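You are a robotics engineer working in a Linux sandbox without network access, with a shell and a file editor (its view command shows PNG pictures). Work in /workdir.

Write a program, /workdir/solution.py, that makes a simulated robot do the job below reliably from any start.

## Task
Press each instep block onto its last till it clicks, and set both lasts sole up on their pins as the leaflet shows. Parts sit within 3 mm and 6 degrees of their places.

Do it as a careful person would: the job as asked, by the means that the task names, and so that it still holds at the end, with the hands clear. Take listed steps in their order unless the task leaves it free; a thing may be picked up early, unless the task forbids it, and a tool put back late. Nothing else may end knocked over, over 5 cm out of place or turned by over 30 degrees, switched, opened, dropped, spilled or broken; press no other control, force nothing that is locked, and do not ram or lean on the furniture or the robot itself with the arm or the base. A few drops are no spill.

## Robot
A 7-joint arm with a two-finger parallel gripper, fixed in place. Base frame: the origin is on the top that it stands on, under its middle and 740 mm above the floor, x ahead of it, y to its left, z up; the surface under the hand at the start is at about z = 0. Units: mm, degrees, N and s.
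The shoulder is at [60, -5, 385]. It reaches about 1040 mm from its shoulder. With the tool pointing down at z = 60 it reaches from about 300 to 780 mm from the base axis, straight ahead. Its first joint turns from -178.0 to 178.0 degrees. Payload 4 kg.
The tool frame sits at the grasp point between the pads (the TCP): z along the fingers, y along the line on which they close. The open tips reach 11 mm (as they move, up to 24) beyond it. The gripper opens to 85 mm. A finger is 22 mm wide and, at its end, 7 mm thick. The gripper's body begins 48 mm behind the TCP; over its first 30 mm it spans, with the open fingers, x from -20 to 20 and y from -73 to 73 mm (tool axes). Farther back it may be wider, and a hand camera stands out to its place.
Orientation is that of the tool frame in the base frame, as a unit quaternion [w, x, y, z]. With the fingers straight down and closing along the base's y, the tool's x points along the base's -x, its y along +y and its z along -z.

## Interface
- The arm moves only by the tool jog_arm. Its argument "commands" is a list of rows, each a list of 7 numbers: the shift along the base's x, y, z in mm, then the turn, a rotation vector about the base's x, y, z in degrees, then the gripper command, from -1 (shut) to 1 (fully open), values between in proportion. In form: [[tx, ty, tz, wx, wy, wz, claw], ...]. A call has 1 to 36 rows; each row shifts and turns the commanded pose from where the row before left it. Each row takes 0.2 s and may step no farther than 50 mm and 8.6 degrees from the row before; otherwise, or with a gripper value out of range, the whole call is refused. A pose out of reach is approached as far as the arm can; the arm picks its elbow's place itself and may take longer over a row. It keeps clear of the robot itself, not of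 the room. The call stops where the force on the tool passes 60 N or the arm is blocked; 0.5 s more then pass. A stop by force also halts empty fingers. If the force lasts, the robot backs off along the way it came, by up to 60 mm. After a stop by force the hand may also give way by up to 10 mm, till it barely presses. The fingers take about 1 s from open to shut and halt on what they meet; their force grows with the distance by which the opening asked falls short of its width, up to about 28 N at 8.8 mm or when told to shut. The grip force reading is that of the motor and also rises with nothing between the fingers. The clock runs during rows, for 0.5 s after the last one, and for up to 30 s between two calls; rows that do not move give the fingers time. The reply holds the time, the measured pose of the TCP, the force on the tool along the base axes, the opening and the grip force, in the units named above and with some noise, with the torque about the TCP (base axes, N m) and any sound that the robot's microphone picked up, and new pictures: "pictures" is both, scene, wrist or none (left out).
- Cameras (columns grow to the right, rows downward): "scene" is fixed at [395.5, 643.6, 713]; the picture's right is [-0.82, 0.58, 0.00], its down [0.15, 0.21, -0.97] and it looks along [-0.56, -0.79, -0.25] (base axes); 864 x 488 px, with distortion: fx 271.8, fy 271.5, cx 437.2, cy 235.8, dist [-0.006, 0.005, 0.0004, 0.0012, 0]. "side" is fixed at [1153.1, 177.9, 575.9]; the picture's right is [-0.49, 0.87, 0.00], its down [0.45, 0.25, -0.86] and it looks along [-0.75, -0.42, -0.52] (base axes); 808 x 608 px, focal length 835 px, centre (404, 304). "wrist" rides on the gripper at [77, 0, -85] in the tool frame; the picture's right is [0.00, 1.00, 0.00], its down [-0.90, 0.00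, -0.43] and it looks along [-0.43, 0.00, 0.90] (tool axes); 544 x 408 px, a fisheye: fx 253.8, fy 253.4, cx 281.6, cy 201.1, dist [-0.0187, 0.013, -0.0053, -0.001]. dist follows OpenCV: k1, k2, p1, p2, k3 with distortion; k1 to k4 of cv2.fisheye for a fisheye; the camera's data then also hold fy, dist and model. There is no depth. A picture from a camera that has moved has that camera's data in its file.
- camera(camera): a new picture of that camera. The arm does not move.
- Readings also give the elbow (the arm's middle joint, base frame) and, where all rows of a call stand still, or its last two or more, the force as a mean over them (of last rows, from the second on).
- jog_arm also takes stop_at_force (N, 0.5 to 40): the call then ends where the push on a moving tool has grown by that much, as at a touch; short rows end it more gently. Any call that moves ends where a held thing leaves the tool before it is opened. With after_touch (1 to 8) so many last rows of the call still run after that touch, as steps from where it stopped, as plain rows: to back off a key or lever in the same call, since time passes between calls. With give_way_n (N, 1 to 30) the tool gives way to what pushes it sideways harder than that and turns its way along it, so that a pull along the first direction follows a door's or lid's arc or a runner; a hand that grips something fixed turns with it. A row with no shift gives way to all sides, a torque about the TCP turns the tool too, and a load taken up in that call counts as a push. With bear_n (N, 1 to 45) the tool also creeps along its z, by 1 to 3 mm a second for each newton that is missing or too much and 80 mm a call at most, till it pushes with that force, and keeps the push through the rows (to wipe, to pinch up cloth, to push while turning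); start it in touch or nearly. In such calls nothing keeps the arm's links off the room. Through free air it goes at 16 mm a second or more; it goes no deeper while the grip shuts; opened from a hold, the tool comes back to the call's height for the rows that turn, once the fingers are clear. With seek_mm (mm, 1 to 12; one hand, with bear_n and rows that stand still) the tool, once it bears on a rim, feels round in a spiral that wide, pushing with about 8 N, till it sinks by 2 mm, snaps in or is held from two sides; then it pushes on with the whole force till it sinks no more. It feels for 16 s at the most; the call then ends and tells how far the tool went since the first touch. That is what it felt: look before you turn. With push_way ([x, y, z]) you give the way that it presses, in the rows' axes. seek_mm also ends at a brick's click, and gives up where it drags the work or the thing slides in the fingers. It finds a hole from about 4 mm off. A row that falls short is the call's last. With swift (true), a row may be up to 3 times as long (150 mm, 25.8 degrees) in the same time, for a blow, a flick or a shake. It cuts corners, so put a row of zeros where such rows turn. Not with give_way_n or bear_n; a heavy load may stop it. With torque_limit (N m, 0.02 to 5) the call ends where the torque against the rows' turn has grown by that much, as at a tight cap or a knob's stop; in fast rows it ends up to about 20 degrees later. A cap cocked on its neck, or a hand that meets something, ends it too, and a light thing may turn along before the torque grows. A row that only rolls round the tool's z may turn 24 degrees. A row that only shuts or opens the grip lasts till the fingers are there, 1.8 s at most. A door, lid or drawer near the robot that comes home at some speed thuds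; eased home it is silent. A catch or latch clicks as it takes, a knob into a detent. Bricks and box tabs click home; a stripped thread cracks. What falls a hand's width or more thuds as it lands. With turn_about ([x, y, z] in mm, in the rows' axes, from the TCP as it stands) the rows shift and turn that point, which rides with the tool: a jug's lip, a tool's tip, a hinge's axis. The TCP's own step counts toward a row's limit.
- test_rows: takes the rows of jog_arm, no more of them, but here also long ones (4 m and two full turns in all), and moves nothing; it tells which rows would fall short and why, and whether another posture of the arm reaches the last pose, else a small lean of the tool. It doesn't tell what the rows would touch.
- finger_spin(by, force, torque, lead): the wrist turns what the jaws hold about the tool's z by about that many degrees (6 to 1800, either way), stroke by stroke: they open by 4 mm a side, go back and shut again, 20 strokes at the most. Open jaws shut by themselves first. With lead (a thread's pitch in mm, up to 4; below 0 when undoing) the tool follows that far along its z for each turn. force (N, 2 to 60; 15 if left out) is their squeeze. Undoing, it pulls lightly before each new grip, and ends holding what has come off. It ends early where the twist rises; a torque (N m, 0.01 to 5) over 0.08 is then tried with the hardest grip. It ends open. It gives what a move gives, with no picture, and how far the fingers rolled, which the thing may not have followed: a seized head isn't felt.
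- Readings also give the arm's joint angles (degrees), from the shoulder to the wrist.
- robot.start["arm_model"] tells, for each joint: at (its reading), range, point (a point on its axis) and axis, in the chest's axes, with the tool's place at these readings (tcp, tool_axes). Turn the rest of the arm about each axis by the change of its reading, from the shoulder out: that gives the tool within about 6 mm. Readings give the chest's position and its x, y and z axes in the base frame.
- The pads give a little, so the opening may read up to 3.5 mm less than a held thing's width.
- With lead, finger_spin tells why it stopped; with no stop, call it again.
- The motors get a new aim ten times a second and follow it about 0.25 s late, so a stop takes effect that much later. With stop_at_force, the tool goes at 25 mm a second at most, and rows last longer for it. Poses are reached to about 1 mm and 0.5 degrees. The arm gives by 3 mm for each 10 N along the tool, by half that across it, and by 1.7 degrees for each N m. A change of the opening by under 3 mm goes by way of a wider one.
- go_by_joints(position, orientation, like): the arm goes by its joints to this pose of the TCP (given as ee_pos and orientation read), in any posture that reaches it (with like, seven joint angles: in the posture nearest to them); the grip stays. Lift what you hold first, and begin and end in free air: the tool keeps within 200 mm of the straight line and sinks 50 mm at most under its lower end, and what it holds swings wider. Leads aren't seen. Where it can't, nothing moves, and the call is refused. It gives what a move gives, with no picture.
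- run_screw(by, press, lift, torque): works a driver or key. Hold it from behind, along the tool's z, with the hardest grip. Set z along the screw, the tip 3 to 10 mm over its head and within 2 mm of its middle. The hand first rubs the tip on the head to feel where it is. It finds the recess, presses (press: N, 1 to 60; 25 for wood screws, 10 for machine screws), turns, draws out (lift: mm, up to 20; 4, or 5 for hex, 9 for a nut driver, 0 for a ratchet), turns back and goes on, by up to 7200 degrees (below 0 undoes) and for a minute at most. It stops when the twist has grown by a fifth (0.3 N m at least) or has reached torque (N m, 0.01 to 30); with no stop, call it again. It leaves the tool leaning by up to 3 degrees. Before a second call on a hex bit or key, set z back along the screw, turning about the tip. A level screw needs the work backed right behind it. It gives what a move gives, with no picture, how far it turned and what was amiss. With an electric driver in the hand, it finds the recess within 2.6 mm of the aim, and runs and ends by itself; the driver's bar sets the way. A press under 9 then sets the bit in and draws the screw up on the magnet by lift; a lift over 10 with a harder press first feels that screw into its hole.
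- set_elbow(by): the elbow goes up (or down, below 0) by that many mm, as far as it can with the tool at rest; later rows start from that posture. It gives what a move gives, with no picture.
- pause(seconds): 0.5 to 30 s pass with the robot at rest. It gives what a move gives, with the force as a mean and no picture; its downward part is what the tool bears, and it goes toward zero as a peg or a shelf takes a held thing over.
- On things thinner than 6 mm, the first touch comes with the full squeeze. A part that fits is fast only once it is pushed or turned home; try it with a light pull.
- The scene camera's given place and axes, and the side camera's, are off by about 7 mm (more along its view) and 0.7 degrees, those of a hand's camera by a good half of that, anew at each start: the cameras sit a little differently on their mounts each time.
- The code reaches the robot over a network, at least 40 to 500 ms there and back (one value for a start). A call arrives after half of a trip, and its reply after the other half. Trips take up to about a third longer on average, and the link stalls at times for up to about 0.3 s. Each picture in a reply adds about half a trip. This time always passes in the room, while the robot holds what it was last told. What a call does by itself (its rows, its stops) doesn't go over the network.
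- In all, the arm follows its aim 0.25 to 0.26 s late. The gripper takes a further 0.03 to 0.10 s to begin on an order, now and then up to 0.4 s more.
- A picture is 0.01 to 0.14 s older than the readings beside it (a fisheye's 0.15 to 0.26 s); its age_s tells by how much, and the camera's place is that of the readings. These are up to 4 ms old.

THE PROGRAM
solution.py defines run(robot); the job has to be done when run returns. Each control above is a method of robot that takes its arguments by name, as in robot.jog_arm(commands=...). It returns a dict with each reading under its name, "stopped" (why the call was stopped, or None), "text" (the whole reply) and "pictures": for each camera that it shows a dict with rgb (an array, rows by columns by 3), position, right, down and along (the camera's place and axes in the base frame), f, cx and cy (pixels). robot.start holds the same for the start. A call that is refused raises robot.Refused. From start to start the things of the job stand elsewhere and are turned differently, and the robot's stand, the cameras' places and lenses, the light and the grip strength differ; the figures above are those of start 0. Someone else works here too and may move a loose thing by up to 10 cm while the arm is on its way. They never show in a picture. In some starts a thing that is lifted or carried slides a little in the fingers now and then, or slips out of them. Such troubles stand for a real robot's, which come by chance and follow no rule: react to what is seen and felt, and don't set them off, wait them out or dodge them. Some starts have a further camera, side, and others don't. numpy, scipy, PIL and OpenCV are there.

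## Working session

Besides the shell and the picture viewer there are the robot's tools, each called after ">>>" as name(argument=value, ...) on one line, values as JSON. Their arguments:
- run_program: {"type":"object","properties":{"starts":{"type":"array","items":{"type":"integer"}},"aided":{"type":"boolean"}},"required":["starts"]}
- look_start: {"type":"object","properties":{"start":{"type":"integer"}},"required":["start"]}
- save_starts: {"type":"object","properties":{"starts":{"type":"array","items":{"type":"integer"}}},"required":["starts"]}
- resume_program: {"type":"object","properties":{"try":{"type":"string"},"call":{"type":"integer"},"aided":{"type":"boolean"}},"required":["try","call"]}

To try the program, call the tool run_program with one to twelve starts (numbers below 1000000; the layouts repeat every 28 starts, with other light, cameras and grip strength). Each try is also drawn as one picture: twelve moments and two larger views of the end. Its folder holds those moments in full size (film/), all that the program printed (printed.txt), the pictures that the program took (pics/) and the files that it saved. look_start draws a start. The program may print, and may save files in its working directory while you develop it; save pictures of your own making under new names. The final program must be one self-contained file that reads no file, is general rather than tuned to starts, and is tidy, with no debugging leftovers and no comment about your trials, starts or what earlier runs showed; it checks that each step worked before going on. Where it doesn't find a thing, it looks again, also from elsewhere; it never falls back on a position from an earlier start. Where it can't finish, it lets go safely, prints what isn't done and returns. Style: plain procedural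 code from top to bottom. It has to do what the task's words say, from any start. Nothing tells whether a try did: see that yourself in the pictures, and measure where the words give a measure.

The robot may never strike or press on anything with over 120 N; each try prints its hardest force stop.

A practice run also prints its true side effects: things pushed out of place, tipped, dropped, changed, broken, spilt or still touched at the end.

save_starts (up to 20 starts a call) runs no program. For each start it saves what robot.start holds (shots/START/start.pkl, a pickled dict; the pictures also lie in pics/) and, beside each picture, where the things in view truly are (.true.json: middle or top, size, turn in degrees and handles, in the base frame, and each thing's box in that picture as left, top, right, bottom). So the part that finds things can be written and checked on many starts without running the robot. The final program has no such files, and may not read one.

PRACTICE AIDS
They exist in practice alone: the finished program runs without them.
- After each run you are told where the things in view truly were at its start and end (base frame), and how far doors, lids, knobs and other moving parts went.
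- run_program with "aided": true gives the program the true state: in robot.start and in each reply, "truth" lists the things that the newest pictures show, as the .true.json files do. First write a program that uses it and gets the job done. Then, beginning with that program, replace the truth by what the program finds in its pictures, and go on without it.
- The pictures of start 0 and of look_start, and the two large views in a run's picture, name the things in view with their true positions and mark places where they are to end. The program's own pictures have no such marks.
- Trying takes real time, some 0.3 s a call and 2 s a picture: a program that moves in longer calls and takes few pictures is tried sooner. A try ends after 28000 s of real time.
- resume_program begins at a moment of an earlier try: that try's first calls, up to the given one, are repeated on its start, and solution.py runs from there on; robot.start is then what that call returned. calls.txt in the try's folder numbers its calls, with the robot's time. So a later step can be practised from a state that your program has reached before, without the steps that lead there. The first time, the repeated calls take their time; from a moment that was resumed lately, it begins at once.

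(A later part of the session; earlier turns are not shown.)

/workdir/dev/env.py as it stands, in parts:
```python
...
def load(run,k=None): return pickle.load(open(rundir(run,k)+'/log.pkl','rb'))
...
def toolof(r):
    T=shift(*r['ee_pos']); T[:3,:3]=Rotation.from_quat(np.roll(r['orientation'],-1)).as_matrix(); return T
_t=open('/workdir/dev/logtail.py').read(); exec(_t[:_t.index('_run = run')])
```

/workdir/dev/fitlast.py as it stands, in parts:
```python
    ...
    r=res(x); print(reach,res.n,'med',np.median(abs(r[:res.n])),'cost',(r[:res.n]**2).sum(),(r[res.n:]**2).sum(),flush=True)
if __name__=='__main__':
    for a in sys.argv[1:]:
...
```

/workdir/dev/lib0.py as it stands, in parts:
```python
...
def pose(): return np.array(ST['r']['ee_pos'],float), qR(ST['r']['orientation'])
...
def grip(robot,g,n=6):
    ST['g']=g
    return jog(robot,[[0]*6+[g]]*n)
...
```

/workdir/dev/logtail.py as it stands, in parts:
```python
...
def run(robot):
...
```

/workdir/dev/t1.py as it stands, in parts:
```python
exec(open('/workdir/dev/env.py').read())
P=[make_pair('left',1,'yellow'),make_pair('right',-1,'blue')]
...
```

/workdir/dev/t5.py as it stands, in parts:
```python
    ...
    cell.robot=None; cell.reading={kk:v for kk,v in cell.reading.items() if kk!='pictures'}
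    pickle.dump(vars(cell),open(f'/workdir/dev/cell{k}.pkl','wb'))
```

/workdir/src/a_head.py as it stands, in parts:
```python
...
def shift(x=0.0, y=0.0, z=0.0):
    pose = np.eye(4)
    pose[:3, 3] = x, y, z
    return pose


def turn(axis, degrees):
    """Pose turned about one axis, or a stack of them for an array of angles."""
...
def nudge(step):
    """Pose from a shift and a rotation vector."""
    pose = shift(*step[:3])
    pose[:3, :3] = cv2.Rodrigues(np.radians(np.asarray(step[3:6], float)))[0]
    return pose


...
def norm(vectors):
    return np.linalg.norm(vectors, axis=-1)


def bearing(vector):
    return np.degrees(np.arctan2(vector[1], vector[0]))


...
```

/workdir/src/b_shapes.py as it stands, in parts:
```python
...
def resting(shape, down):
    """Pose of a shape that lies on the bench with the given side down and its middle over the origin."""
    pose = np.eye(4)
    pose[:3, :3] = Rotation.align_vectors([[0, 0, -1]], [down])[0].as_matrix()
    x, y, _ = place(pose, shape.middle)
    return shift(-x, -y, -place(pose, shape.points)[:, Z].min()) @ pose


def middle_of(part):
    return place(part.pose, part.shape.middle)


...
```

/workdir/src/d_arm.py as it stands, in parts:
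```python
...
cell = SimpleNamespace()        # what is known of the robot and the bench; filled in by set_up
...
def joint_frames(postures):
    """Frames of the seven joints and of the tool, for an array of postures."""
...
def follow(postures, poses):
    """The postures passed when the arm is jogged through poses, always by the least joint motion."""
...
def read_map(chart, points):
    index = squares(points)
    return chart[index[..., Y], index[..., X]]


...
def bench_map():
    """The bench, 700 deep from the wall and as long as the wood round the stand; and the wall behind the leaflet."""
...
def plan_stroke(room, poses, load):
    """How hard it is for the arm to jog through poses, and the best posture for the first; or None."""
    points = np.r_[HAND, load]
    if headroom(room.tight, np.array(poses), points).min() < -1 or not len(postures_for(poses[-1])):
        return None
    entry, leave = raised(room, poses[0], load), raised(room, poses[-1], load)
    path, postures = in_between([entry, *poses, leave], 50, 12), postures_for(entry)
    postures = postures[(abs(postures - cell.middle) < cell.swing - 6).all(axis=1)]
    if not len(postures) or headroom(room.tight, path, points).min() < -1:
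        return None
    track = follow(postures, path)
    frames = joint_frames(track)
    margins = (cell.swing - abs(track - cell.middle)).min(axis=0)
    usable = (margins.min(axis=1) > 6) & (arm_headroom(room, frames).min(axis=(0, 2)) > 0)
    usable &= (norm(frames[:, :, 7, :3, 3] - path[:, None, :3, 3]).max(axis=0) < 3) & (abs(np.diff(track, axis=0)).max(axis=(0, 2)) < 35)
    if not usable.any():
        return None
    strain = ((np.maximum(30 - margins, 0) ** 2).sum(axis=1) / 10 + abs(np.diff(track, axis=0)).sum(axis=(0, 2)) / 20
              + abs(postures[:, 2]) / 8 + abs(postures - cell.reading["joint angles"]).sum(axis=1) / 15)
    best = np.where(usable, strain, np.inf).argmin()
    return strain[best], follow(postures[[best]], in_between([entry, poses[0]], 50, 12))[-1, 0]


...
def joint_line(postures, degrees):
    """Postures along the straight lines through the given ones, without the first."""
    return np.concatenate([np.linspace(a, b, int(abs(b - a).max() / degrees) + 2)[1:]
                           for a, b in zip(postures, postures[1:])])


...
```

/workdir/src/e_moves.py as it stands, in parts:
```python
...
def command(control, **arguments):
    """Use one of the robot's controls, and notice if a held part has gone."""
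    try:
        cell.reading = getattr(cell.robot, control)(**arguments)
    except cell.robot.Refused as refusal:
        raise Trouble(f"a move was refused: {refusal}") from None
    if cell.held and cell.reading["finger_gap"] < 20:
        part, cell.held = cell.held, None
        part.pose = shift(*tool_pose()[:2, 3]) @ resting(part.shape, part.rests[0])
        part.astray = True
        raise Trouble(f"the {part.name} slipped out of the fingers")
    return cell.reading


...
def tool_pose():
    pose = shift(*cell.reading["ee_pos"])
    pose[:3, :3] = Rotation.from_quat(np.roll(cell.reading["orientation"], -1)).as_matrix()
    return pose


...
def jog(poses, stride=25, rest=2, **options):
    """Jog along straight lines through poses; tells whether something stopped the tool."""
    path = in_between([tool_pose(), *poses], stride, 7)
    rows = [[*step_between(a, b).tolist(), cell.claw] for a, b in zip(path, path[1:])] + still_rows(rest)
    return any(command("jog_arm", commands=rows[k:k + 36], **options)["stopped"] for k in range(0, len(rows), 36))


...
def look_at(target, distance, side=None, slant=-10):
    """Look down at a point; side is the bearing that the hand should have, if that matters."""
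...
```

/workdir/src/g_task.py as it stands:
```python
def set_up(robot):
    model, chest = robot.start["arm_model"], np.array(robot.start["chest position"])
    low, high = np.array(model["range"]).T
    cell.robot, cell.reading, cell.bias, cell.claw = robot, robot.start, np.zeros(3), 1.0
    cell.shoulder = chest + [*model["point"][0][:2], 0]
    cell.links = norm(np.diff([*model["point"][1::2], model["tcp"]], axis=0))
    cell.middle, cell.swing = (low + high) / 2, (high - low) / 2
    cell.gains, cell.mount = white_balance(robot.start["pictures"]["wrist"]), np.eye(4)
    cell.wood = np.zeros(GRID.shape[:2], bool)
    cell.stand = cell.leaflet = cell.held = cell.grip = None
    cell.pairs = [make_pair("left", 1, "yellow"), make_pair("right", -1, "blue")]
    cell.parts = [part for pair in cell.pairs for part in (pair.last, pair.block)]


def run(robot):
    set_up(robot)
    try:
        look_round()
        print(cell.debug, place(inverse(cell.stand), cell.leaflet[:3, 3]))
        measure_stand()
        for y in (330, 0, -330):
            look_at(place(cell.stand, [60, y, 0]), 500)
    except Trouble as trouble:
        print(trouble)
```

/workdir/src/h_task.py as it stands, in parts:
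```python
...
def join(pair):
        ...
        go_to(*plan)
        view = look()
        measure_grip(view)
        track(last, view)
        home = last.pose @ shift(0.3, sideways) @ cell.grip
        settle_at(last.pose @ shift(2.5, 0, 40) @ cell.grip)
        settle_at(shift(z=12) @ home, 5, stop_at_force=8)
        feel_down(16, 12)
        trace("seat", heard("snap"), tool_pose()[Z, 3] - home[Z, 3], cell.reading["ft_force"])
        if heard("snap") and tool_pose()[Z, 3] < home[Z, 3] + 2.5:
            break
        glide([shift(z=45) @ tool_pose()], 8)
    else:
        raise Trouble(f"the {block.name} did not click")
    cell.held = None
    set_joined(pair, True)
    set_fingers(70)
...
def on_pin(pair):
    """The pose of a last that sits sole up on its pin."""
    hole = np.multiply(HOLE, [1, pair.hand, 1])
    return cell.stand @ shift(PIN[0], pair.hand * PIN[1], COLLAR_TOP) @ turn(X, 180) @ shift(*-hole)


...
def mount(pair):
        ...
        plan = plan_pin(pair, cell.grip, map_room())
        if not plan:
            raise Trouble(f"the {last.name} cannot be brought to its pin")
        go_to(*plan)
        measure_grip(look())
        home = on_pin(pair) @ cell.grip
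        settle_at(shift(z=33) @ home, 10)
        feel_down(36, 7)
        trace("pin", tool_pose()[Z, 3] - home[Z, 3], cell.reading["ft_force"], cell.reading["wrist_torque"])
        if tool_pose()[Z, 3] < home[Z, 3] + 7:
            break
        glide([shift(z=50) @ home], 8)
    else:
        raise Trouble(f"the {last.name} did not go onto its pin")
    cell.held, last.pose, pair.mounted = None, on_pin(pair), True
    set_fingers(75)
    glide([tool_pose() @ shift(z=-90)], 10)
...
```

```bash
cd /workdir; cat > dev/fake.py <<'E'
exec(open('/workdir/dev/env.py').read())
class Fake:
    class Refused(Exception): pass
    def __init__(s,r): s.q=np.array(r['joint angles'],float); s.n=0; s.gj=0; s.top=0; s.off=0; s.carry=0; s.minm=99; s.r=s.reply()
    def reply(s,claw=1):
        T=joint_frames(s.q)[7]; s.minm=min(s.minm,(cell.swing-abs(s.q-cell.middle)).min())
        return {'ee_pos':T[:3,3],'orientation':np.roll(Rotation.from_matrix(T[:3,:3]).as_quat(),1),'joint angles':s.q,'finger_gap':55,'stopped':None,'text':'heard: snap','ft_force':0,'wrist_torque':0}
    def jog_arm(s,commands,**k):
        T=joint_frames(s.q)[7]; P=[]; s.n+=1
        for row in commands:
            assert norm(row[:3])<=50 and norm(row[3:6])<=8.6
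            T=shift(*T[:3,3])@nudge(row[:6])@shift(*-T[:3,3])@T; P.append(T)
        s.q=follow(s.q[None],P)[-1,0]; return s.reply()
    def go_by_joints(s,position,orientation,like):
        if cell.held:
            p=joint_frames(joint_line([s.q,np.array(like)],3))[:,7,:3,3]; s.top=max(s.top,p[:,2].max()); s.carry+=norm(np.diff(p,axis=0)).sum()
            s.off+=(norm(np.diff(p,axis=0))*~read_map(bench_map()[0],p[1:])).sum()
        s.q=np.array(like); s.n+=1; s.gj+=1; return s.reply()
LOG=[]
def trace(tag,*a): pass
def look(): return None
def track(part,view): pass
def measure_grip(view): pass
def check_block(p,v): pass
def search(part):
    LOG.append('search'); part.astray=False
    if 0.6<part.pose[Z,Z]<0.99 or getattr(part,'fall',0): part.pose=shift(*middle_of(part)[:2])@turn(Z,bearing(part.pose[:,X]))@resting(part.shape,part.rests[0])
def check(pair): look_at(on_pin(pair)[:3,3],230); pair.checked=True
def feel_down(depth,force):
    jog([shift(z=-{(16,4):6,(16,12):12,(36,7):33,(20,8):14}[depth,force])@tool_pose()]); return True
_re=rearrange
def rearrange(part,n): LOG.append('move '+part.name+' r%d'%norm(middle_of(part)[:2]-[60,0])); _re(part,n)
_co=close_on
def close_on(part,grip):
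    if grip[Z,Z]>0.5: LOG.append('%d'%np.degrees(np.arctan2(grip[X,Z],-grip[Z,Z])))
    _co(part,grip)
def survey(): pass
def setup(k):
    vars(cell).update(pickle.load(open(f'/workdir/dev/cell{k}.pkl','rb'))); cell.robot=F=Fake(cell.reading); cell.reading=F.r; LOG.clear(); return F
set_up=lambda r:None
if __name__=='__main__':
  for k in map(int,sys.argv[1:]):
    F=setup(k); t=time.time(); run(F)
    print(k,LOG,'calls',F.n,'gj',F.gj,'top %d carry %d off %d margin %d  %.0fs'%(F.top,F.carry,F.off,F.minm,time.time()-t),flush=True)
E
export OMP_NUM_THREADS=1 OPENBLAS_NUM_THREADS=1; timeout 560 python dev/fake.py $(seq 0 13) > /tmp/a 2>&1 & timeout 560 python dev/fake.py $(seq 14 27) > /tmp/b 2>&1; wait; cat /tmp/a /tmp/b | cut -c1-220 | uniq -c
```

```text
      1 0 ['-153', '-153'] calls 103 gj 37 top 173 carry 2128 off 0 margin 20  16s
      1 mount: the heel of the right last cannot be reached
      1 1 ['move yellow block r263', '-153', '-153'] calls 111 gj 40 top 232 carry 2838 off 0 margin 8  21s
      1 mount: the heel of the right last cannot be reached
      1 2 ['move yellow block r226', '-153', '-153'] calls 110 gj 39 top 247 carry 3156 off 0 margin 8  23s
      1 3 ['move left last r760', 'move yellow block r271', '-153', '-153'] calls 132 gj 46 top 173 carry 2785 off 0 margin 14  22s
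      1 4 ['move left last r326', '-153', '-153'] calls 127 gj 51 top 173 carry 2410 off 0 margin 13  23s
      8 join: no free way for the arm
      8 mount: no free way for the arm
      1 Not done: the left last does not sit true on its pin.
      1 Not done: the blue block is not on the right last.
      1 Not done: the right last does not sit true on its pin.
      1 5 ['move yellow block r241', 'move right last r275'] calls 75 gj 14 top 146 carry 1400 off 0 margin 14  47s
      1 6 ['move left last r801', '-153', '-153'] calls 120 gj 44 top 200 carry 2674 off 0 margin 7  25s
      1 7 ['move right last r368', 'move blue block r798', '-153', '-153'] calls 136 gj 50 top 176 carry 2832 off 0 margin 8  34s
      1 8 ['move right last r269', 'move blue block r804', '-153', '-153'] calls 138 gj 53 top 197 carry 2574 off 0 margin 16  30s
      1 9 ['-153', '-153'] calls 103 gj 37 top 173 carry 1897 off 0 margin 8  24s
      1 mount: the heel of the right last cannot be reached
      1 10 ['move left last r654', 'move yellow block r252', 'move right last r256', '-153', '-153'] calls 147 gj 56 top 248 carry 3957 off 0 margin 8  30s
      1 11 ['move blue block r766', '-153', 'move right last r399', '-153'] calls 137 gj 50 top 190 carry 3232 off 0 margin 11  28s
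      1 12 ['move right last r265', '-153', '-153'] calls 125 gj 48 top 178 carry 2493 off 0 margin 8  28s
      1 13 ['move right last r340', 'move blue block r758', '-153', '-153'] calls 133 gj 47 top 222 carry 2859 off 0 margin 11  22s
      1 join: the left last cannot be moved to a better place
      1 14 ['move left last r697', 'move blue block r780', 'move left last r697', '-153', '-153'] calls 141 gj 55 top 278 carry 2845 off 0 margin 12  71s
      1 15 ['move right last r398', 'move blue block r755', '-153', '-153'] calls 136 gj 50 top 173 carry 2578 off 0 margin 12  24s
      1 16 ['move yellow block r259', 'move blue block r832', '-153', 'move right last r431', '-153'] calls 143 gj 48 top 173 carry 3011 off 0 margin 17  28s
      1 17 ['-153', '-153'] calls 107 gj 41 top 207 carry 3022 off 0 margin 9  20s
      1 18 ['move left last r575', 'move yellow block r259', '-153', '-153'] calls 130 gj 45 top 218 carry 3236 off 0 margin 11  27s
      1 19 ['move yellow block r265', 'move blue block r798', '-153', '-153'] calls 128 gj 44 top 199 carry 3107 off 0 margin 8  28s
      1 mount: no free way for the arm
      1 20 ['move left last r332', 'move yellow block r730', 'move right last r689', 'move blue block r274', '-153', '-153'] calls 165 gj 58 top 183 carry 3540 off 0 margin 15  42s
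      1 21 ['move right last r265', 'move blue block r833', '-153', '-153'] calls 138 gj 51 top 173 carry 2772 off 0 margin 17  33s
      1 mount: the heel of the right last cannot be reached
      1 22 ['-153', '-153'] calls 103 gj 41 top 249 carry 3294 off 0 margin 9  18s
      1 23 ['move yellow block r246', 'move right last r341', '-153', '-153'] calls 139 gj 54 top 200 carry 3127 off 0 margin 12  31s
      1 24 ['move yellow block r275', '-153', '-153'] calls 111 gj 36 top 183 carry 2831 off 0 margin 10  23s
      1 25 ['move yellow block r254', 'move right last r272', 'move blue block r764', '-153', '-153'] calls 150 gj 55 top 173 carry 2857 off 0 margin 15  25s
      1 26 ['move yellow block r257', 'move right last r249', 'move blue block r793', '-153', '-153'] calls 151 gj 56 top 173 carry 3080 off 0 margin 13  23s
      1 27 ['move yellow block r240', '-153', '-153'] calls 120 gj 43 top 235 carry 3357 off 0 margin 8  24s
```

```bash
cd /workdir && rm -f src/g_task.py && ls src dev runs | head -100 && wc -l src/* && cat dev/mk.sh
```

```text
dev:
c004.npy
c_vision_blend.py
cal1.py
cal2.py
cam.py
cell0.pkl
cell1.pkl
cell10.pkl
cell11.pkl
cell12.pkl
cell13.pkl
cell14.pkl
cell15.pkl
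cell16.pkl
cell17.pkl
cell18.pkl
cell19.pkl
cell2.pkl
cell20.pkl
cell21.pkl
cell22.pkl
cell23.pkl
cell24.pkl
cell25.pkl
cell26.pkl
cell27.pkl
cell3.pkl
cell4.pkl
cell5.pkl
cell6.pkl
cell7.pkl
cell8.pkl
cell9.pkl
col.py
e1.py
e10.py
e11.py
e12.py
e2.py
e3.py
e4.py
e5.py
e6.py
e7.py
e8.py
e9.py
env.py
fake.py
fitlast.py
fitleaf.py
fitstand.py
hole.py
kin0.py
lastfit.pkl
lay.py
lib0.py
logtail.py
mk.sh
out.sh
pinv.py
shapefn.py
sheet.py
shp.py
stable.py
t.py
t1.py
t2.py
t3.py
t4.py
t5.py
t6.py

runs:
002_start1
004_start0
005_start0
006_start0
007_start0
008_start0
009_start0
010_start0
011_start0
012_start0
013_start0
014_start0
015_start0
016_start0
017_start0
017_start1
018_start10
018_start11
018_start12
018_start13
018_start2
018_start3
018_start4
018_start5
018_start6
018_start7
   70 src/a_head.py
  120 src/b_shapes.py
  265 src/c_vision.py
  230 src/d_arm.py
  118 src/e_moves.py
  181 src/f_find.py
  153 src/g_handle.py
  230 src/h_task.py
 1367 total
#!/bin/sh
# sh dev/mk.sh [final]
cd /workdir; cat src/[a-z]_*.py > solution.py; [ "$1" = final ] || cat dev/logtail.py >> solution.py; python -m py_compile solution.py && wc -l solution.py
```

```bash
cd /workdir && cat src/a_head.py src/b_shapes.py src/c_vision.py
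```

```text
"""Press each instep block onto its last and set both lasts sole up on their pins.

Units are mm, degrees and N. A pose is a 4 x 4 matrix in the base frame.
"""
from itertools import combinations, product, takewhile
from types import SimpleNamespace

import cv2
import numpy as np
from scipy.spatial.transform import Rotation

X, Y, Z = 0, 1, 2


class Trouble(Exception):
    """A step did not work; the text says why."""


# ---------------------------------------------------------------- poses

def shift(x=0.0, y=0.0, z=0.0):
    pose = np.eye(4)
    pose[:3, 3] = x, y, z
    return pose


def turn(axis, degrees):
    """Pose turned about one axis, or a stack of them for an array of angles."""
    angle = np.radians(np.asarray(degrees, float))
    pose = np.tile(np.eye(4), angle.shape + (1, 1))
    j, k = (axis + 1) % 3, (axis + 2) % 3
    pose[..., j, j] = pose[..., k, k] = np.cos(angle)
    pose[..., k, j] = np.sin(angle)
    pose[..., j, k] = -np.sin(angle)
    return pose


def nudge(step):
    """Pose from a shift and a rotation vector."""
    pose = shift(*step[:3])
    pose[:3, :3] = cv2.Rodrigues(np.radians(np.asarray(step[3:6], float)))[0]
    return pose


def step_between(a, b):
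    """Shift and rotation vector, along the base axes, that lead from pose a to pose b."""
    spin = Rotation.from_matrix(b[:3, :3] @ np.swapaxes(a[..., :3, :3], -1, -2)).as_rotvec(degrees=True)
    return np.concatenate([b[:3, 3] - a[..., :3, 3], spin], axis=-1)


def inverse(pose):
    return np.linalg.inv(pose)


def place(pose, points):
    return np.asarray(points, float) @ pose[:3, :3].T + pose[:3, 3]


def norm(vectors):
    return np.linalg.norm(vectors, axis=-1)


def bearing(vector):
    return np.degrees(np.arctan2(vector[1], vector[0]))


def wrap(degrees):
    return (degrees + 180) % 360 - 180


# ---------------------------------------------------------------- the things

# Hue, its half range, least and most saturation, least brightness.
COLOURS = {"green": (113, 28, 0.17, 1, 14), "yellow": (53, 15, 0.4, 1, 45), "blue": (216, 18, 0.4, 1, 22),
           "slate": (212, 35, 0.08, 0.4, 25), "grey": (0, 181, -1, 0.1, 40), "wood": (24, 12, 0.19, 0.56, 40)}
PAINT = {name: number for number, name in enumerate(["metal", *COLOURS], 1)}
WOOD_TINT = np.array([1.21, 1, 0.84])

# The left last, x to its toe and z up from its sole. Rows: x, bottom, top, middle y, half width, flat top's share.
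LAST = np.array([
    [-89.7, 3.2, 62.2, -0.7, 8.9, 0.42], [-86, 1.9, 66.9, -0.6, 16.0, 0.44], [-80, 0.3, 68.7, -0.4, 21.7, 0.47],
    [-70, 0, 68.7, -0.3, 25.6, 0.50], [-56, 0, 68.7, -0.1, 27.4, 0.51], [-38, 0, 68.7, 0.3, 27.8, 0.50],
    [-23, 0, 68.7, 0.9, 28.1, 0.42], [-15, 0, 66.7, 1.3, 28.5, 0.36], [-4, 0, 60.7, 1.5, 29.5, 0.29],
    [9, 0, 54.8, 1.2, 31.6, 0.24], [22, 0.2, 48.4, 0.6, 33.6, 0.22], [34.5, 0.2, 42.1, -0.2, 34.0, 0.21],
    [49, 0.6, 34.8, -1.0, 32.9, 0.21], [60, 1.7, 31.5, -1.6, 30.3, 0.21], [70, 3.0, 28.1, -2.0, 26.6, 0.21],
    [79, 5.1, 24.5, -2.5, 21.3, 0.22], [87, 7.3, 19.9, -3.2, 12.9, 0.23], [90.2, 8.1, 15.9, -3.5, 5.0, 0.23]])
# Cross-section: share of the height, share of the width there, and what the flat top adds to it.
PROFILE = np.array([[0, 0.07, 0.2, 0.36, 0.53, 0.7, 0.86, 1],
                    [0.92, 1, 1, 0.96, 0.85, 0.66, 0.39, 0],
                    [-0.07, -0.07, 0, 0, 0.11, 0.3, 0.61, 1]])
NOTCH = 6, 11                   # rows of LAST between which the block sits
SEAT = 36.8                     # height of the block's seat
HOLE = -56.1, -0.55, 68.7       # mouth of the left last's hole
# Directions, in a part's own axes, that can point down while it rests; upright comes first.
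LAST_RESTS = [(0, 0, -1), (0, 0.97, 0.23), (0, -0.97, 0.23), (0.39, 0, 0.92)]
BLOCK_RESTS = [(0, 0, -1), (-1, 0, 0), (0.14, 0.88, 0.45), (0.14, -0.88, 0.45), (0.44, 0, 0.9)]
# Where a part can be held, the better place first; the fingers close along y.
LAST_HOLDS = [shift(-20, 0, 25), shift(-35, 0, 34.5) @ turn(X, 90)]
BLOCK_HOLDS = [shift(-3, 0, SEAT + 14), shift(5.7, 0, SEAT + 9) @ turn(Z, 90)]

# The stand has x the way the toes are to point and y towards its left pin.
PIN = 5.0, 60.0                 # the left pin
COLLAR_TOP, PIN_TOP = 55.5, 82.0


def make_shape(pieces):
    """A shape from convex pieces: (colour, vertices, 0), or for a label 1 or -1 as it faces up or down."""
    points = np.concatenate([vertices for _, vertices, _ in pieces]).astype(float)
    ends = np.cumsum([len(vertices) for _, vertices, _ in pieces])
    return SimpleNamespace(points=points, middle=(points.min(axis=0) + points.max(axis=0)) / 2,
                           pieces=[(colour, np.arange(end - len(vertices), end))
                                   for (colour, vertices, _), end in zip(pieces, ends)],
                           middles=np.array([vertices.mean(axis=0) for _, vertices, _ in pieces]),
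                           facing=np.array([facing for _, _, facing in pieces]))


def loft(colour, rings):
    return [(colour, np.r_[a, b], 0) for a, b in zip(rings, rings[1:])]


def label(colour, x, y, z, length, width, facing):
    corners = [[x + i * length / 2, y + j * width / 2, z] for i in (-1, 1) for j in (-1, 1)]
    return [(colour, np.array(corners), facing)]


def circle(x, y, z, radius):
    return place(shift(x, y, z), turn(Z, np.arange(0, 360, 30))[:, :3, 0] * radius)


def last_ring(row, hand, low=-np.inf, high=np.inf):
    """Cross-section of a last at one row of its table, cut off below low and above high."""
    x, bottom, top, middle, width, flat = row
    z = np.clip(bottom + PROFILE[0] * (top - bottom), low, high)
    half = width * np.interp((z - bottom) / (top - bottom), PROFILE[0], PROFILE[1] + flat * PROFILE[2])
    return np.c_[np.full(2 * len(z), x), hand * np.r_[middle + half, middle - half], np.r_[z, z]]


def make_pair(name, hand, colour):
    """A last and its block, which share one frame when joined; hand is 1 for left and -1 for right."""
    heel, notch, toe = LAST[:NOTCH[0] + 1], LAST[NOTCH[0]:NOTCH[1] + 1], LAST[NOTCH[1]:]
    body = loft("green", [last_ring(row, hand) for row in heel])
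    body += loft("green", [last_ring(row, hand, high=SEAT) for row in notch])
    body += loft("green", [last_ring(row, hand) for row in toe])
    body += label(colour, -33.6, -0.45 * hand, 69.2, 16.5, 16.5, 1) + label(colour, 25, -0.5 * hand, 0, 18.5, 36.6, -1)
    wedge = loft(colour, [last_ring(row, hand, low=SEAT) for row in notch])
    pair = SimpleNamespace(hand=hand, colour=colour, bare=make_shape(body), whole=make_shape(body + wedge),
                           joined=False, mounted=False, checked=False, failures=0)
    pair.last = make_part(f"{name} last", pair, "green", pair.bare, LAST_RESTS, LAST_HOLDS)
    pair.block = make_part(f"{colour} block", pair, colour, make_shape(wedge), BLOCK_RESTS, BLOCK_HOLDS)
    return pair


def make_part(name, pair, colour, shape, rests, holds):
    """A loose part; astray means that its pose is only a hint of where to look for it."""
    return SimpleNamespace(name=name, pair=pair, colour=colour, shape=shape, rests=rests, holds=holds,
                           pose=None, astray=True)


def make_stand():
    pieces = loft("slate", [np.array([[x, y, z] for x in (-44.3, 44.3) for z in (0, 12)])
                            for y in np.linspace(-109.5, 109.5, 10)])
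    for colour, y in (("yellow", PIN[1]), ("blue", -PIN[1])):
        pieces += label(colour, -28, y, 12.2, 24.8, 26.4, 1)
        pieces += loft("metal", [circle(PIN[0], y, z, 12) for z in (20, COLLAR_TOP)])
        pieces += loft("metal", [circle(PIN[0], y, z, 5) for z in (COLLAR_TOP, PIN_TOP)])
    return make_shape(pieces)


def make_leaflet():
    """The leaflet's board, which leans back along x."""
    edges = np.linspace(-212, 212, 5)
    return make_shape([piece for pair in zip(edges, edges[1:]) for piece in loft(
        "grey", [np.array([[-95 + 150 * t, y, 265 * t] for y in pair]) for t in np.linspace(0, 1, 9)])])


def resting(shape, down):
    """Pose of a shape that lies on the bench with the given side down and its middle over the origin."""
    pose = np.eye(4)
    pose[:3, :3] = Rotation.align_vectors([[0, 0, -1]], [down])[0].as_matrix()
    x, y, _ = place(pose, shape.middle)
    return shift(-x, -y, -place(pose, shape.points)[:, Z].min()) @ pose


def middle_of(part):
    return place(part.pose, part.shape.middle)


STAND, LEAFLET = make_stand(), make_leaflet()


# ---------------------------------------------------------------- pictures

# Leeway of a fit: shifts along and turns about x, y and z.
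LYING_FLAT = np.array([30, 30, 0.05, 0.02, 0.02, 30])
LYING_ANYHOW = np.array([30, 30, 3, 12, 12, 30])
IN_HAND = np.array([6, 1, 6, 2, 8, 3])
ON_PIN = np.array([3, 3, 0.3, 0.5, 2, 20])


def colour_masks(rgb):
    hue, saturation, value = cv2.split(cv2.cvtColor(cv2.GaussianBlur(rgb, (0, 0), 0.7), cv2.COLOR_RGB2HSV))
    masks = {name: (abs(wrap(hue - mid)) < width) & (saturation > low) & (saturation <= high) & (value > dark)
             for name, (mid, width, low, high, dark) in COLOURS.items()}
    masks["slate"] |= masks["grey"]
    return value, masks


def white_balance(picture):
    """Channel gains that give the wooden bench its usual tint."""
    rgb = np.asarray(picture["rgb"], np.float32)
    gains = np.ones(3, np.float32)
    for _ in range(3):
        wood = rgb[colour_masks(rgb * gains)[1]["wood"]] + 1
        if len(wood) > 3000:
            gains = np.float32(WOOD_TINT / np.median(wood / wood[:, 1:2], axis=0))
    return gains


def make_view(picture, position, gains):
    """A hand-camera picture with its pose, a mask and a contrast map for each colour, and where fingers blind it."""
    u, _, vt = np.linalg.svd(np.array([picture["right"], picture["down"], picture["along"]], float).T)
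    pose = shift(*position)
    pose[:3, :3] = u @ vt
    rgb = np.asarray(picture["rgb"], np.float32) * gains
    r, g, b = cv2.split(rgb)
    maps = {"green": np.minimum(g - r, g - b), "yellow": np.minimum(r, g) - b, "blue": b - r, "slate": b - r}
    value, masks = colour_masks(rgb)
    dark = (value < 0.35 * np.percentile(value, 70)) & ~masks["green"] & ~masks["blue"]
    blind = cv2.dilate(cv2.morphologyEx(np.uint8(dark), cv2.MORPH_OPEN, np.ones((13, 13))), np.ones((9, 9))) > 0
    return SimpleNamespace(rgb=rgb, pose=pose, maps=maps, masks=masks, value=value, blind=blind,
                           focal=np.array([picture["f"], picture["fy"]]),
                           centre=np.array([picture["cx"], picture["cy"]]), dist=picture["dist"])


def lens_gain(view, angle):
    return 1 + angle ** 2 * np.polyval(view.dist[::-1], angle ** 2)


def project(view, mount, points):
    """Pixels of base-frame points; mount is the camera's offset from its nominal place."""
    camera = view.pose @ mount
    local = (points - camera[:3, 3]) @ camera[:3, :3]
    radius = np.hypot(local[..., 0], local[..., 1]) + 1e-9
    angle = np.minimum(np.arctan2(radius, local[..., 2]), 1.6)
    return view.centre + view.focal * local[..., :2] * (angle * lens_gain(view, angle) / radius)[..., None]


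def at_height(view, mount, pixels, height):
    """Where the rays through pixels meet a level plane; rays that miss it end far away."""
    flat = (np.asarray(pixels, float) - view.centre) / view.focal
    angle = radius = norm(flat)[..., None] + 1e-9
    for _ in range(5):
        angle = radius / lens_gain(view, angle)
    camera = view.pose @ mount
    rays = np.concatenate([flat / radius * np.sin(angle), np.cos(angle)], axis=-1) @ camera[:3, :3].T
    return camera[:3, 3] + rays * (height - camera[Z, 3]) / np.minimum(rays[..., Z:], -0.01)


def sample(image, pixels):
    pixels = pixels.astype(np.float32)
    return cv2.remap(np.asarray(image, np.float32), pixels[..., 0], pixels[..., 1], cv2.INTER_LINEAR)


def draw_shape(view, mount, shape, pose):
    """Paint a shape's convex pieces from far to near, each with its colour's number, and list their hulls."""
    pixels = project(view, mount, place(pose, shape.points))
    sight = place(inverse(pose), (view.pose @ mount)[:3, 3]) - shape.middles
    distance = norm(sight)
    is_label = shape.facing != 0
    canvas, hulls = np.zeros(view.value.shape, np.uint8), {}
    for k in np.argsort(1e4 * is_label - distance):
        if is_label[k] and sight[k, Z] * shape.facing[k] < 0.2 * distance[k]:
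            continue
        colour, index = shape.pieces[k]
        hull = index[cv2.convexHull(pixels[index].astype(np.float32), returnPoints=False)[:, 0]]
        cv2.fillConvexPoly(canvas, np.round(pixels[hull] * 16).astype(np.int32), PAINT[colour], shift=4)
        hulls.setdefault(colour, []).append(hull)
    return canvas, hulls, pixels


def outline(view, mount, shape, pose):
    """For each colour, points of the shape on that colour's visible outline, their pixels and their normals."""
    canvas, hulls, pixels = draw_shape(view, mount, shape, pose)
    for colour in sorted(hulls.keys() & view.maps.keys()):
        first = np.concatenate(hulls[colour])
        second = np.concatenate([np.roll(hull, -1) for hull in hulls[colour]])
        side = pixels[second] - pixels[first]
        count = np.clip(np.round(norm(side) / 4), 1, 30).astype(int) * (norm(side) > 0.7)
        if not count.any():
            continue
        edge = np.repeat(np.arange(len(first)), count)
        share = np.concatenate([(np.arange(n) + 0.5) / n for n in count if n])[:, None]
        points = shape.points[first[edge]] * (1 - share) + shape.points[second[edge]] * share
        at = project(view, mount, place(pose, points))
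        normal = side[edge][:, ::-1] * [1, -1] / norm(side[edge])[:, None]
        inside, outside = sample(canvas == PAINT[colour], np.array([at - 2 * normal, at + 1.6 * normal]))
        keep = (inside > 0.5) & (outside < 0.3) & (at > 4).all(axis=1) & (at < np.flip(canvas.shape) - 5).all(axis=1)
        keep &= sample(view.blind, at[None])[0] < 0.5
        if keep.any():
            yield colour, points[keep], at[keep], normal[keep]


def find_edges(view, colour, at, normal, reach):
    """Offset along each normal to the nearest place where the colour ends, and whether there is one."""
    steps = np.arange(-reach - 3, reach + 3.1, 0.5)
    line = at[:, None] + normal[:, None] * steps[:, None]
    level, inside, bright = (sample(image, line) for image in (view.maps[colour], view.masks[colour], view.value))
    drop = (level[:, 4:-8] + level[:, 5:-7] - level[:, 7:-5] - level[:, 8:-4]) / 2
    ends = (inside[:, :-12] + inside[:, 2:-10] > 0.9) & (inside[:, 12:] < 0.5) & (drop > 4)
    ends &= bright[:, 12:] > np.maximum(0.3 * bright[:, :-12], 25)     # not a finger or a printed letter
    ends[:, 1:-1] &= (drop[:, 1:-1] >= drop[:, :-2]) & (drop[:, 1:-1] > drop[:, 2:])
    ends[:, [0, -1]] = False
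    merit = np.where(ends, drop / (1 + 3 * (steps[6:-6] / reach) ** 2), 0)
    best = np.clip(merit.argmax(axis=1), 1, merit.shape[1] - 2)
    rows = np.arange(len(at))
    before, peak, after = (drop[rows, best + k] for k in (-1, 0, 1))
    return steps[6:-6][best] + 0.25 * (after - before) / np.maximum(2 * peak - before - after, 1e-3), ends[rows, best]


def solve(errors, step, leeway, scale):
    """One round of robust least squares from step; leeway says how far from zero each unknown may be."""
    base = errors(step)
    slopes = np.array([(errors(step + 0.01 * unit) - base) / 0.01 for unit in np.eye(len(step))])
    change = np.zeros(len(step))
    for spread in scale * np.array([6, 3, 2, 1, 1, 1]):
        weighted = slopes / (1 + ((base + change @ slopes) / spread) ** 2)
        change = -np.linalg.solve(weighted @ slopes.T + np.diag(leeway ** -2.0), weighted @ base + step / leeway ** 2)
    return step + change


def fit(views, mount, shape, pose, leeway, reaches=(9, 5, 3, 2), axes=np.eye(4)):
    """Move a shape till its outline lies on the pictures' edges; gives the pose and the share that does."""
    pivot = axes.copy()
    pivot[:3, 3] = place(pose, shape.middle)
    local = inverse(pivot) @ pose

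    def errors(step):
        moved = pivot @ nudge(step) @ local
        return np.concatenate([((project(view, mount, place(moved, points)) - edge) * normal).sum(axis=1)
                               for view, points, edge, normal in matches])

    step = np.zeros(6)
    for reach in reaches:
        matches, total = [], 0
        for view in views:
            for colour, points, at, normal in outline(view, mount, shape, pivot @ nudge(step) @ local):
                offset, found = find_edges(view, colour, at, normal, reach)
                matches.append((view, points[found], (at + normal * offset[:, None])[found], normal[found]))
                total += len(at)
        if sum(len(match[1]) for match in matches) < 10:
            return pose, 0.0
        step = solve(errors, step, leeway, reach / 5)
    return pivot @ nudge(step) @ local, (abs(errors(step)) < 0.9).sum() / total


def centroid(mask):
    moments = cv2.moments(mask, binaryImage=True)
    return np.array([moments["m10"], moments["m01"]]) / max(moments["m00"], 1), moments["m00"]


def leeway_of(pose):
    return LYING_FLAT if pose[Z, Z] > 0.99 else LYING_ANYHOW


def detect(views, mount, shape, rests, mask):
    """For each blob in a mask of the first view, the (pose, support) of the shape that suits all views best."""
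    mask = cv2.morphologyEx(np.uint8(mask & ~views[0].blind), cv2.MORPH_OPEN, np.ones((3, 3)))
    count, blobs = cv2.connectedComponents(cv2.morphologyEx(mask, cv2.MORPH_CLOSE, np.ones((5, 5))))
    for number in range(1, count):
        blob = np.uint8(blobs == number)
        centre, area = centroid(blob)
        if area < 90 or norm(at_height(views[0], mount, centre, 20) - views[0].pose[:3, 3]) > 800:
            continue
        guesses = [guess for down in rests for guess in guess_poses(views[0], mount, shape, down, blob)]
        fits = [fit(views[:1], mount, shape, pose, leeway_of(pose)) for overlap, pose in guesses if overlap > 0.5]
        fits = [fit(views, mount, shape, pose, leeway_of(pose)) for pose, support in fits if support > 0.5]
        if fits:
            yield max(fits, key=lambda item: item[1])


def guess_poses(view, mount, shape, down, blob):
    """Centre the shape on a blob at every turn; gives (overlap, pose) for the turns that beat their neighbours."""
    centre, area = centroid(blob)
    rest = resting(shape, down)
    height = place(rest, shape.points.mean(axis=0))[Z] * 0.8
    spot = at_height(view, mount, centre, height)
    guesses = []
    for yaw in range(0, 360, 15):
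        pose = shift(*spot[:2]) @ turn(Z, yaw) @ rest
        canvas = draw_shape(view, mount, shape, pose)[0]
        drawn, size = centroid(canvas)
        if not 0.3 < area / max(size, 1) < 2.5:
            return []
        moved = cv2.warpAffine(canvas, np.c_[np.eye(2), centre - drawn], blob.shape[::-1], flags=cv2.INTER_NEAREST)
        common = np.count_nonzero(moved * blob)
        guesses.append((common / (area + size - common), shift(*(spot - at_height(view, mount, drawn, height))) @ pose))
    return [guess for k, guess in enumerate(guesses) if guess[0] >= max(guesses[k - 1][0], guesses[k - 23][0])]


def wood_grain(view, mount, points):
    """The bench's grain at a grid of points, and where a patch of it can be used."""
    pixels = project(view, mount, points)
    shade = sample(np.log(view.rgb.sum(axis=2) + 10), pixels)
    usable = sample(cv2.blur(view.masks["wood"].astype(np.float32), (5, 5)), pixels) > 0.7
    usable &= norm(points - view.pose[:3, 3]) < 1.9 * view.pose[Z, 3]
    return (cv2.GaussianBlur(shade, (0, 0), 1) - cv2.GaussianBlur(shade, (0, 0), 5),
            cv2.erode(usable.astype(np.uint8), np.ones((41, 41)), borderValue=0))


def match_patch(first, second, row, column, reach, half=14):
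    """How far a patch of one grain picture lies off in another, and how sharply each way; or None."""
    wide = half + reach
    if min(row, column) < wide or max(row, column) + wide >= len(first):
        return None
    scores = cv2.matchTemplate(second[row - wide:row + wide + 1, column - wide:column + wide + 1],
                               first[row - half:row + half + 1, column - half:column + half + 1], cv2.TM_CCOEFF_NORMED)
    _, best, _, (u, v) = cv2.minMaxLoc(scores)
    if best < 0.6 or min(u, v) == 0 or max(u, v) == 2 * reach:
        return None
    near = scores[v - 1:v + 2, u - 1:u + 2]
    twist = (near[0, 2] + near[2, 0] - near[0, 0] - near[2, 2]) / 4
    curve = np.array([[2 * best - near[1, 0] - near[1, 2], twist], [twist, 2 * best - near[0, 1] - near[2, 1]]])
    if np.linalg.eigvalsh(curve)[0] < 0.003:
        return None
    fraction = np.linalg.solve(curve, [near[1, 2] - near[1, 0], near[2, 1] - near[0, 1]]) / 2
    return np.array([u, v]) - reach + fraction, np.linalg.cholesky(10 * curve)


def calibrate(views, centre):
    """The camera's offset from its nominal place at which the wood's grain coincides in all views."""
    span = np.arange(-220.0, 220)
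    points = np.dstack([*np.meshgrid(span + centre[X], span + centre[Y]), np.zeros((len(span), len(span)))])

    def errors(step):
        return np.concatenate([np.einsum("ni,nij->nj", (at_height(a, nudge(step), here, 0)
                                                        - at_height(b, nudge(step), there, 0))[:, :2], sharp).ravel()
                               for a, b, here, there, sharp in matches])

    step = np.zeros(6)
    for reach in (18, 5, 3):
        mount, matches = nudge(step), []
        grains = [(view, *wood_grain(view, mount, points)) for view in views]
        for (a, first, usable_a), (b, second, usable_b) in combinations(grains, 2):
            patches = [(points[row, column], match_patch(first, second, row, column, reach))
                       for row, column in 20 * np.argwhere((usable_a & usable_b)[::20, ::20])]
            patches = [(point, point + [*match[0], 0], match[1]) for point, match in patches if match]
            if patches:
                here, there, sharp = map(np.array, zip(*patches))
                matches.append((a, b, project(a, mount, here), project(b, mount, there), sharp))
        if sum(len(match[2]) for match in matches) < 60:
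            return None
        step = solve(errors, step, np.array([10, 10, 10, 1, 1, 1.0]), 0.3)
    return nudge(step)
```

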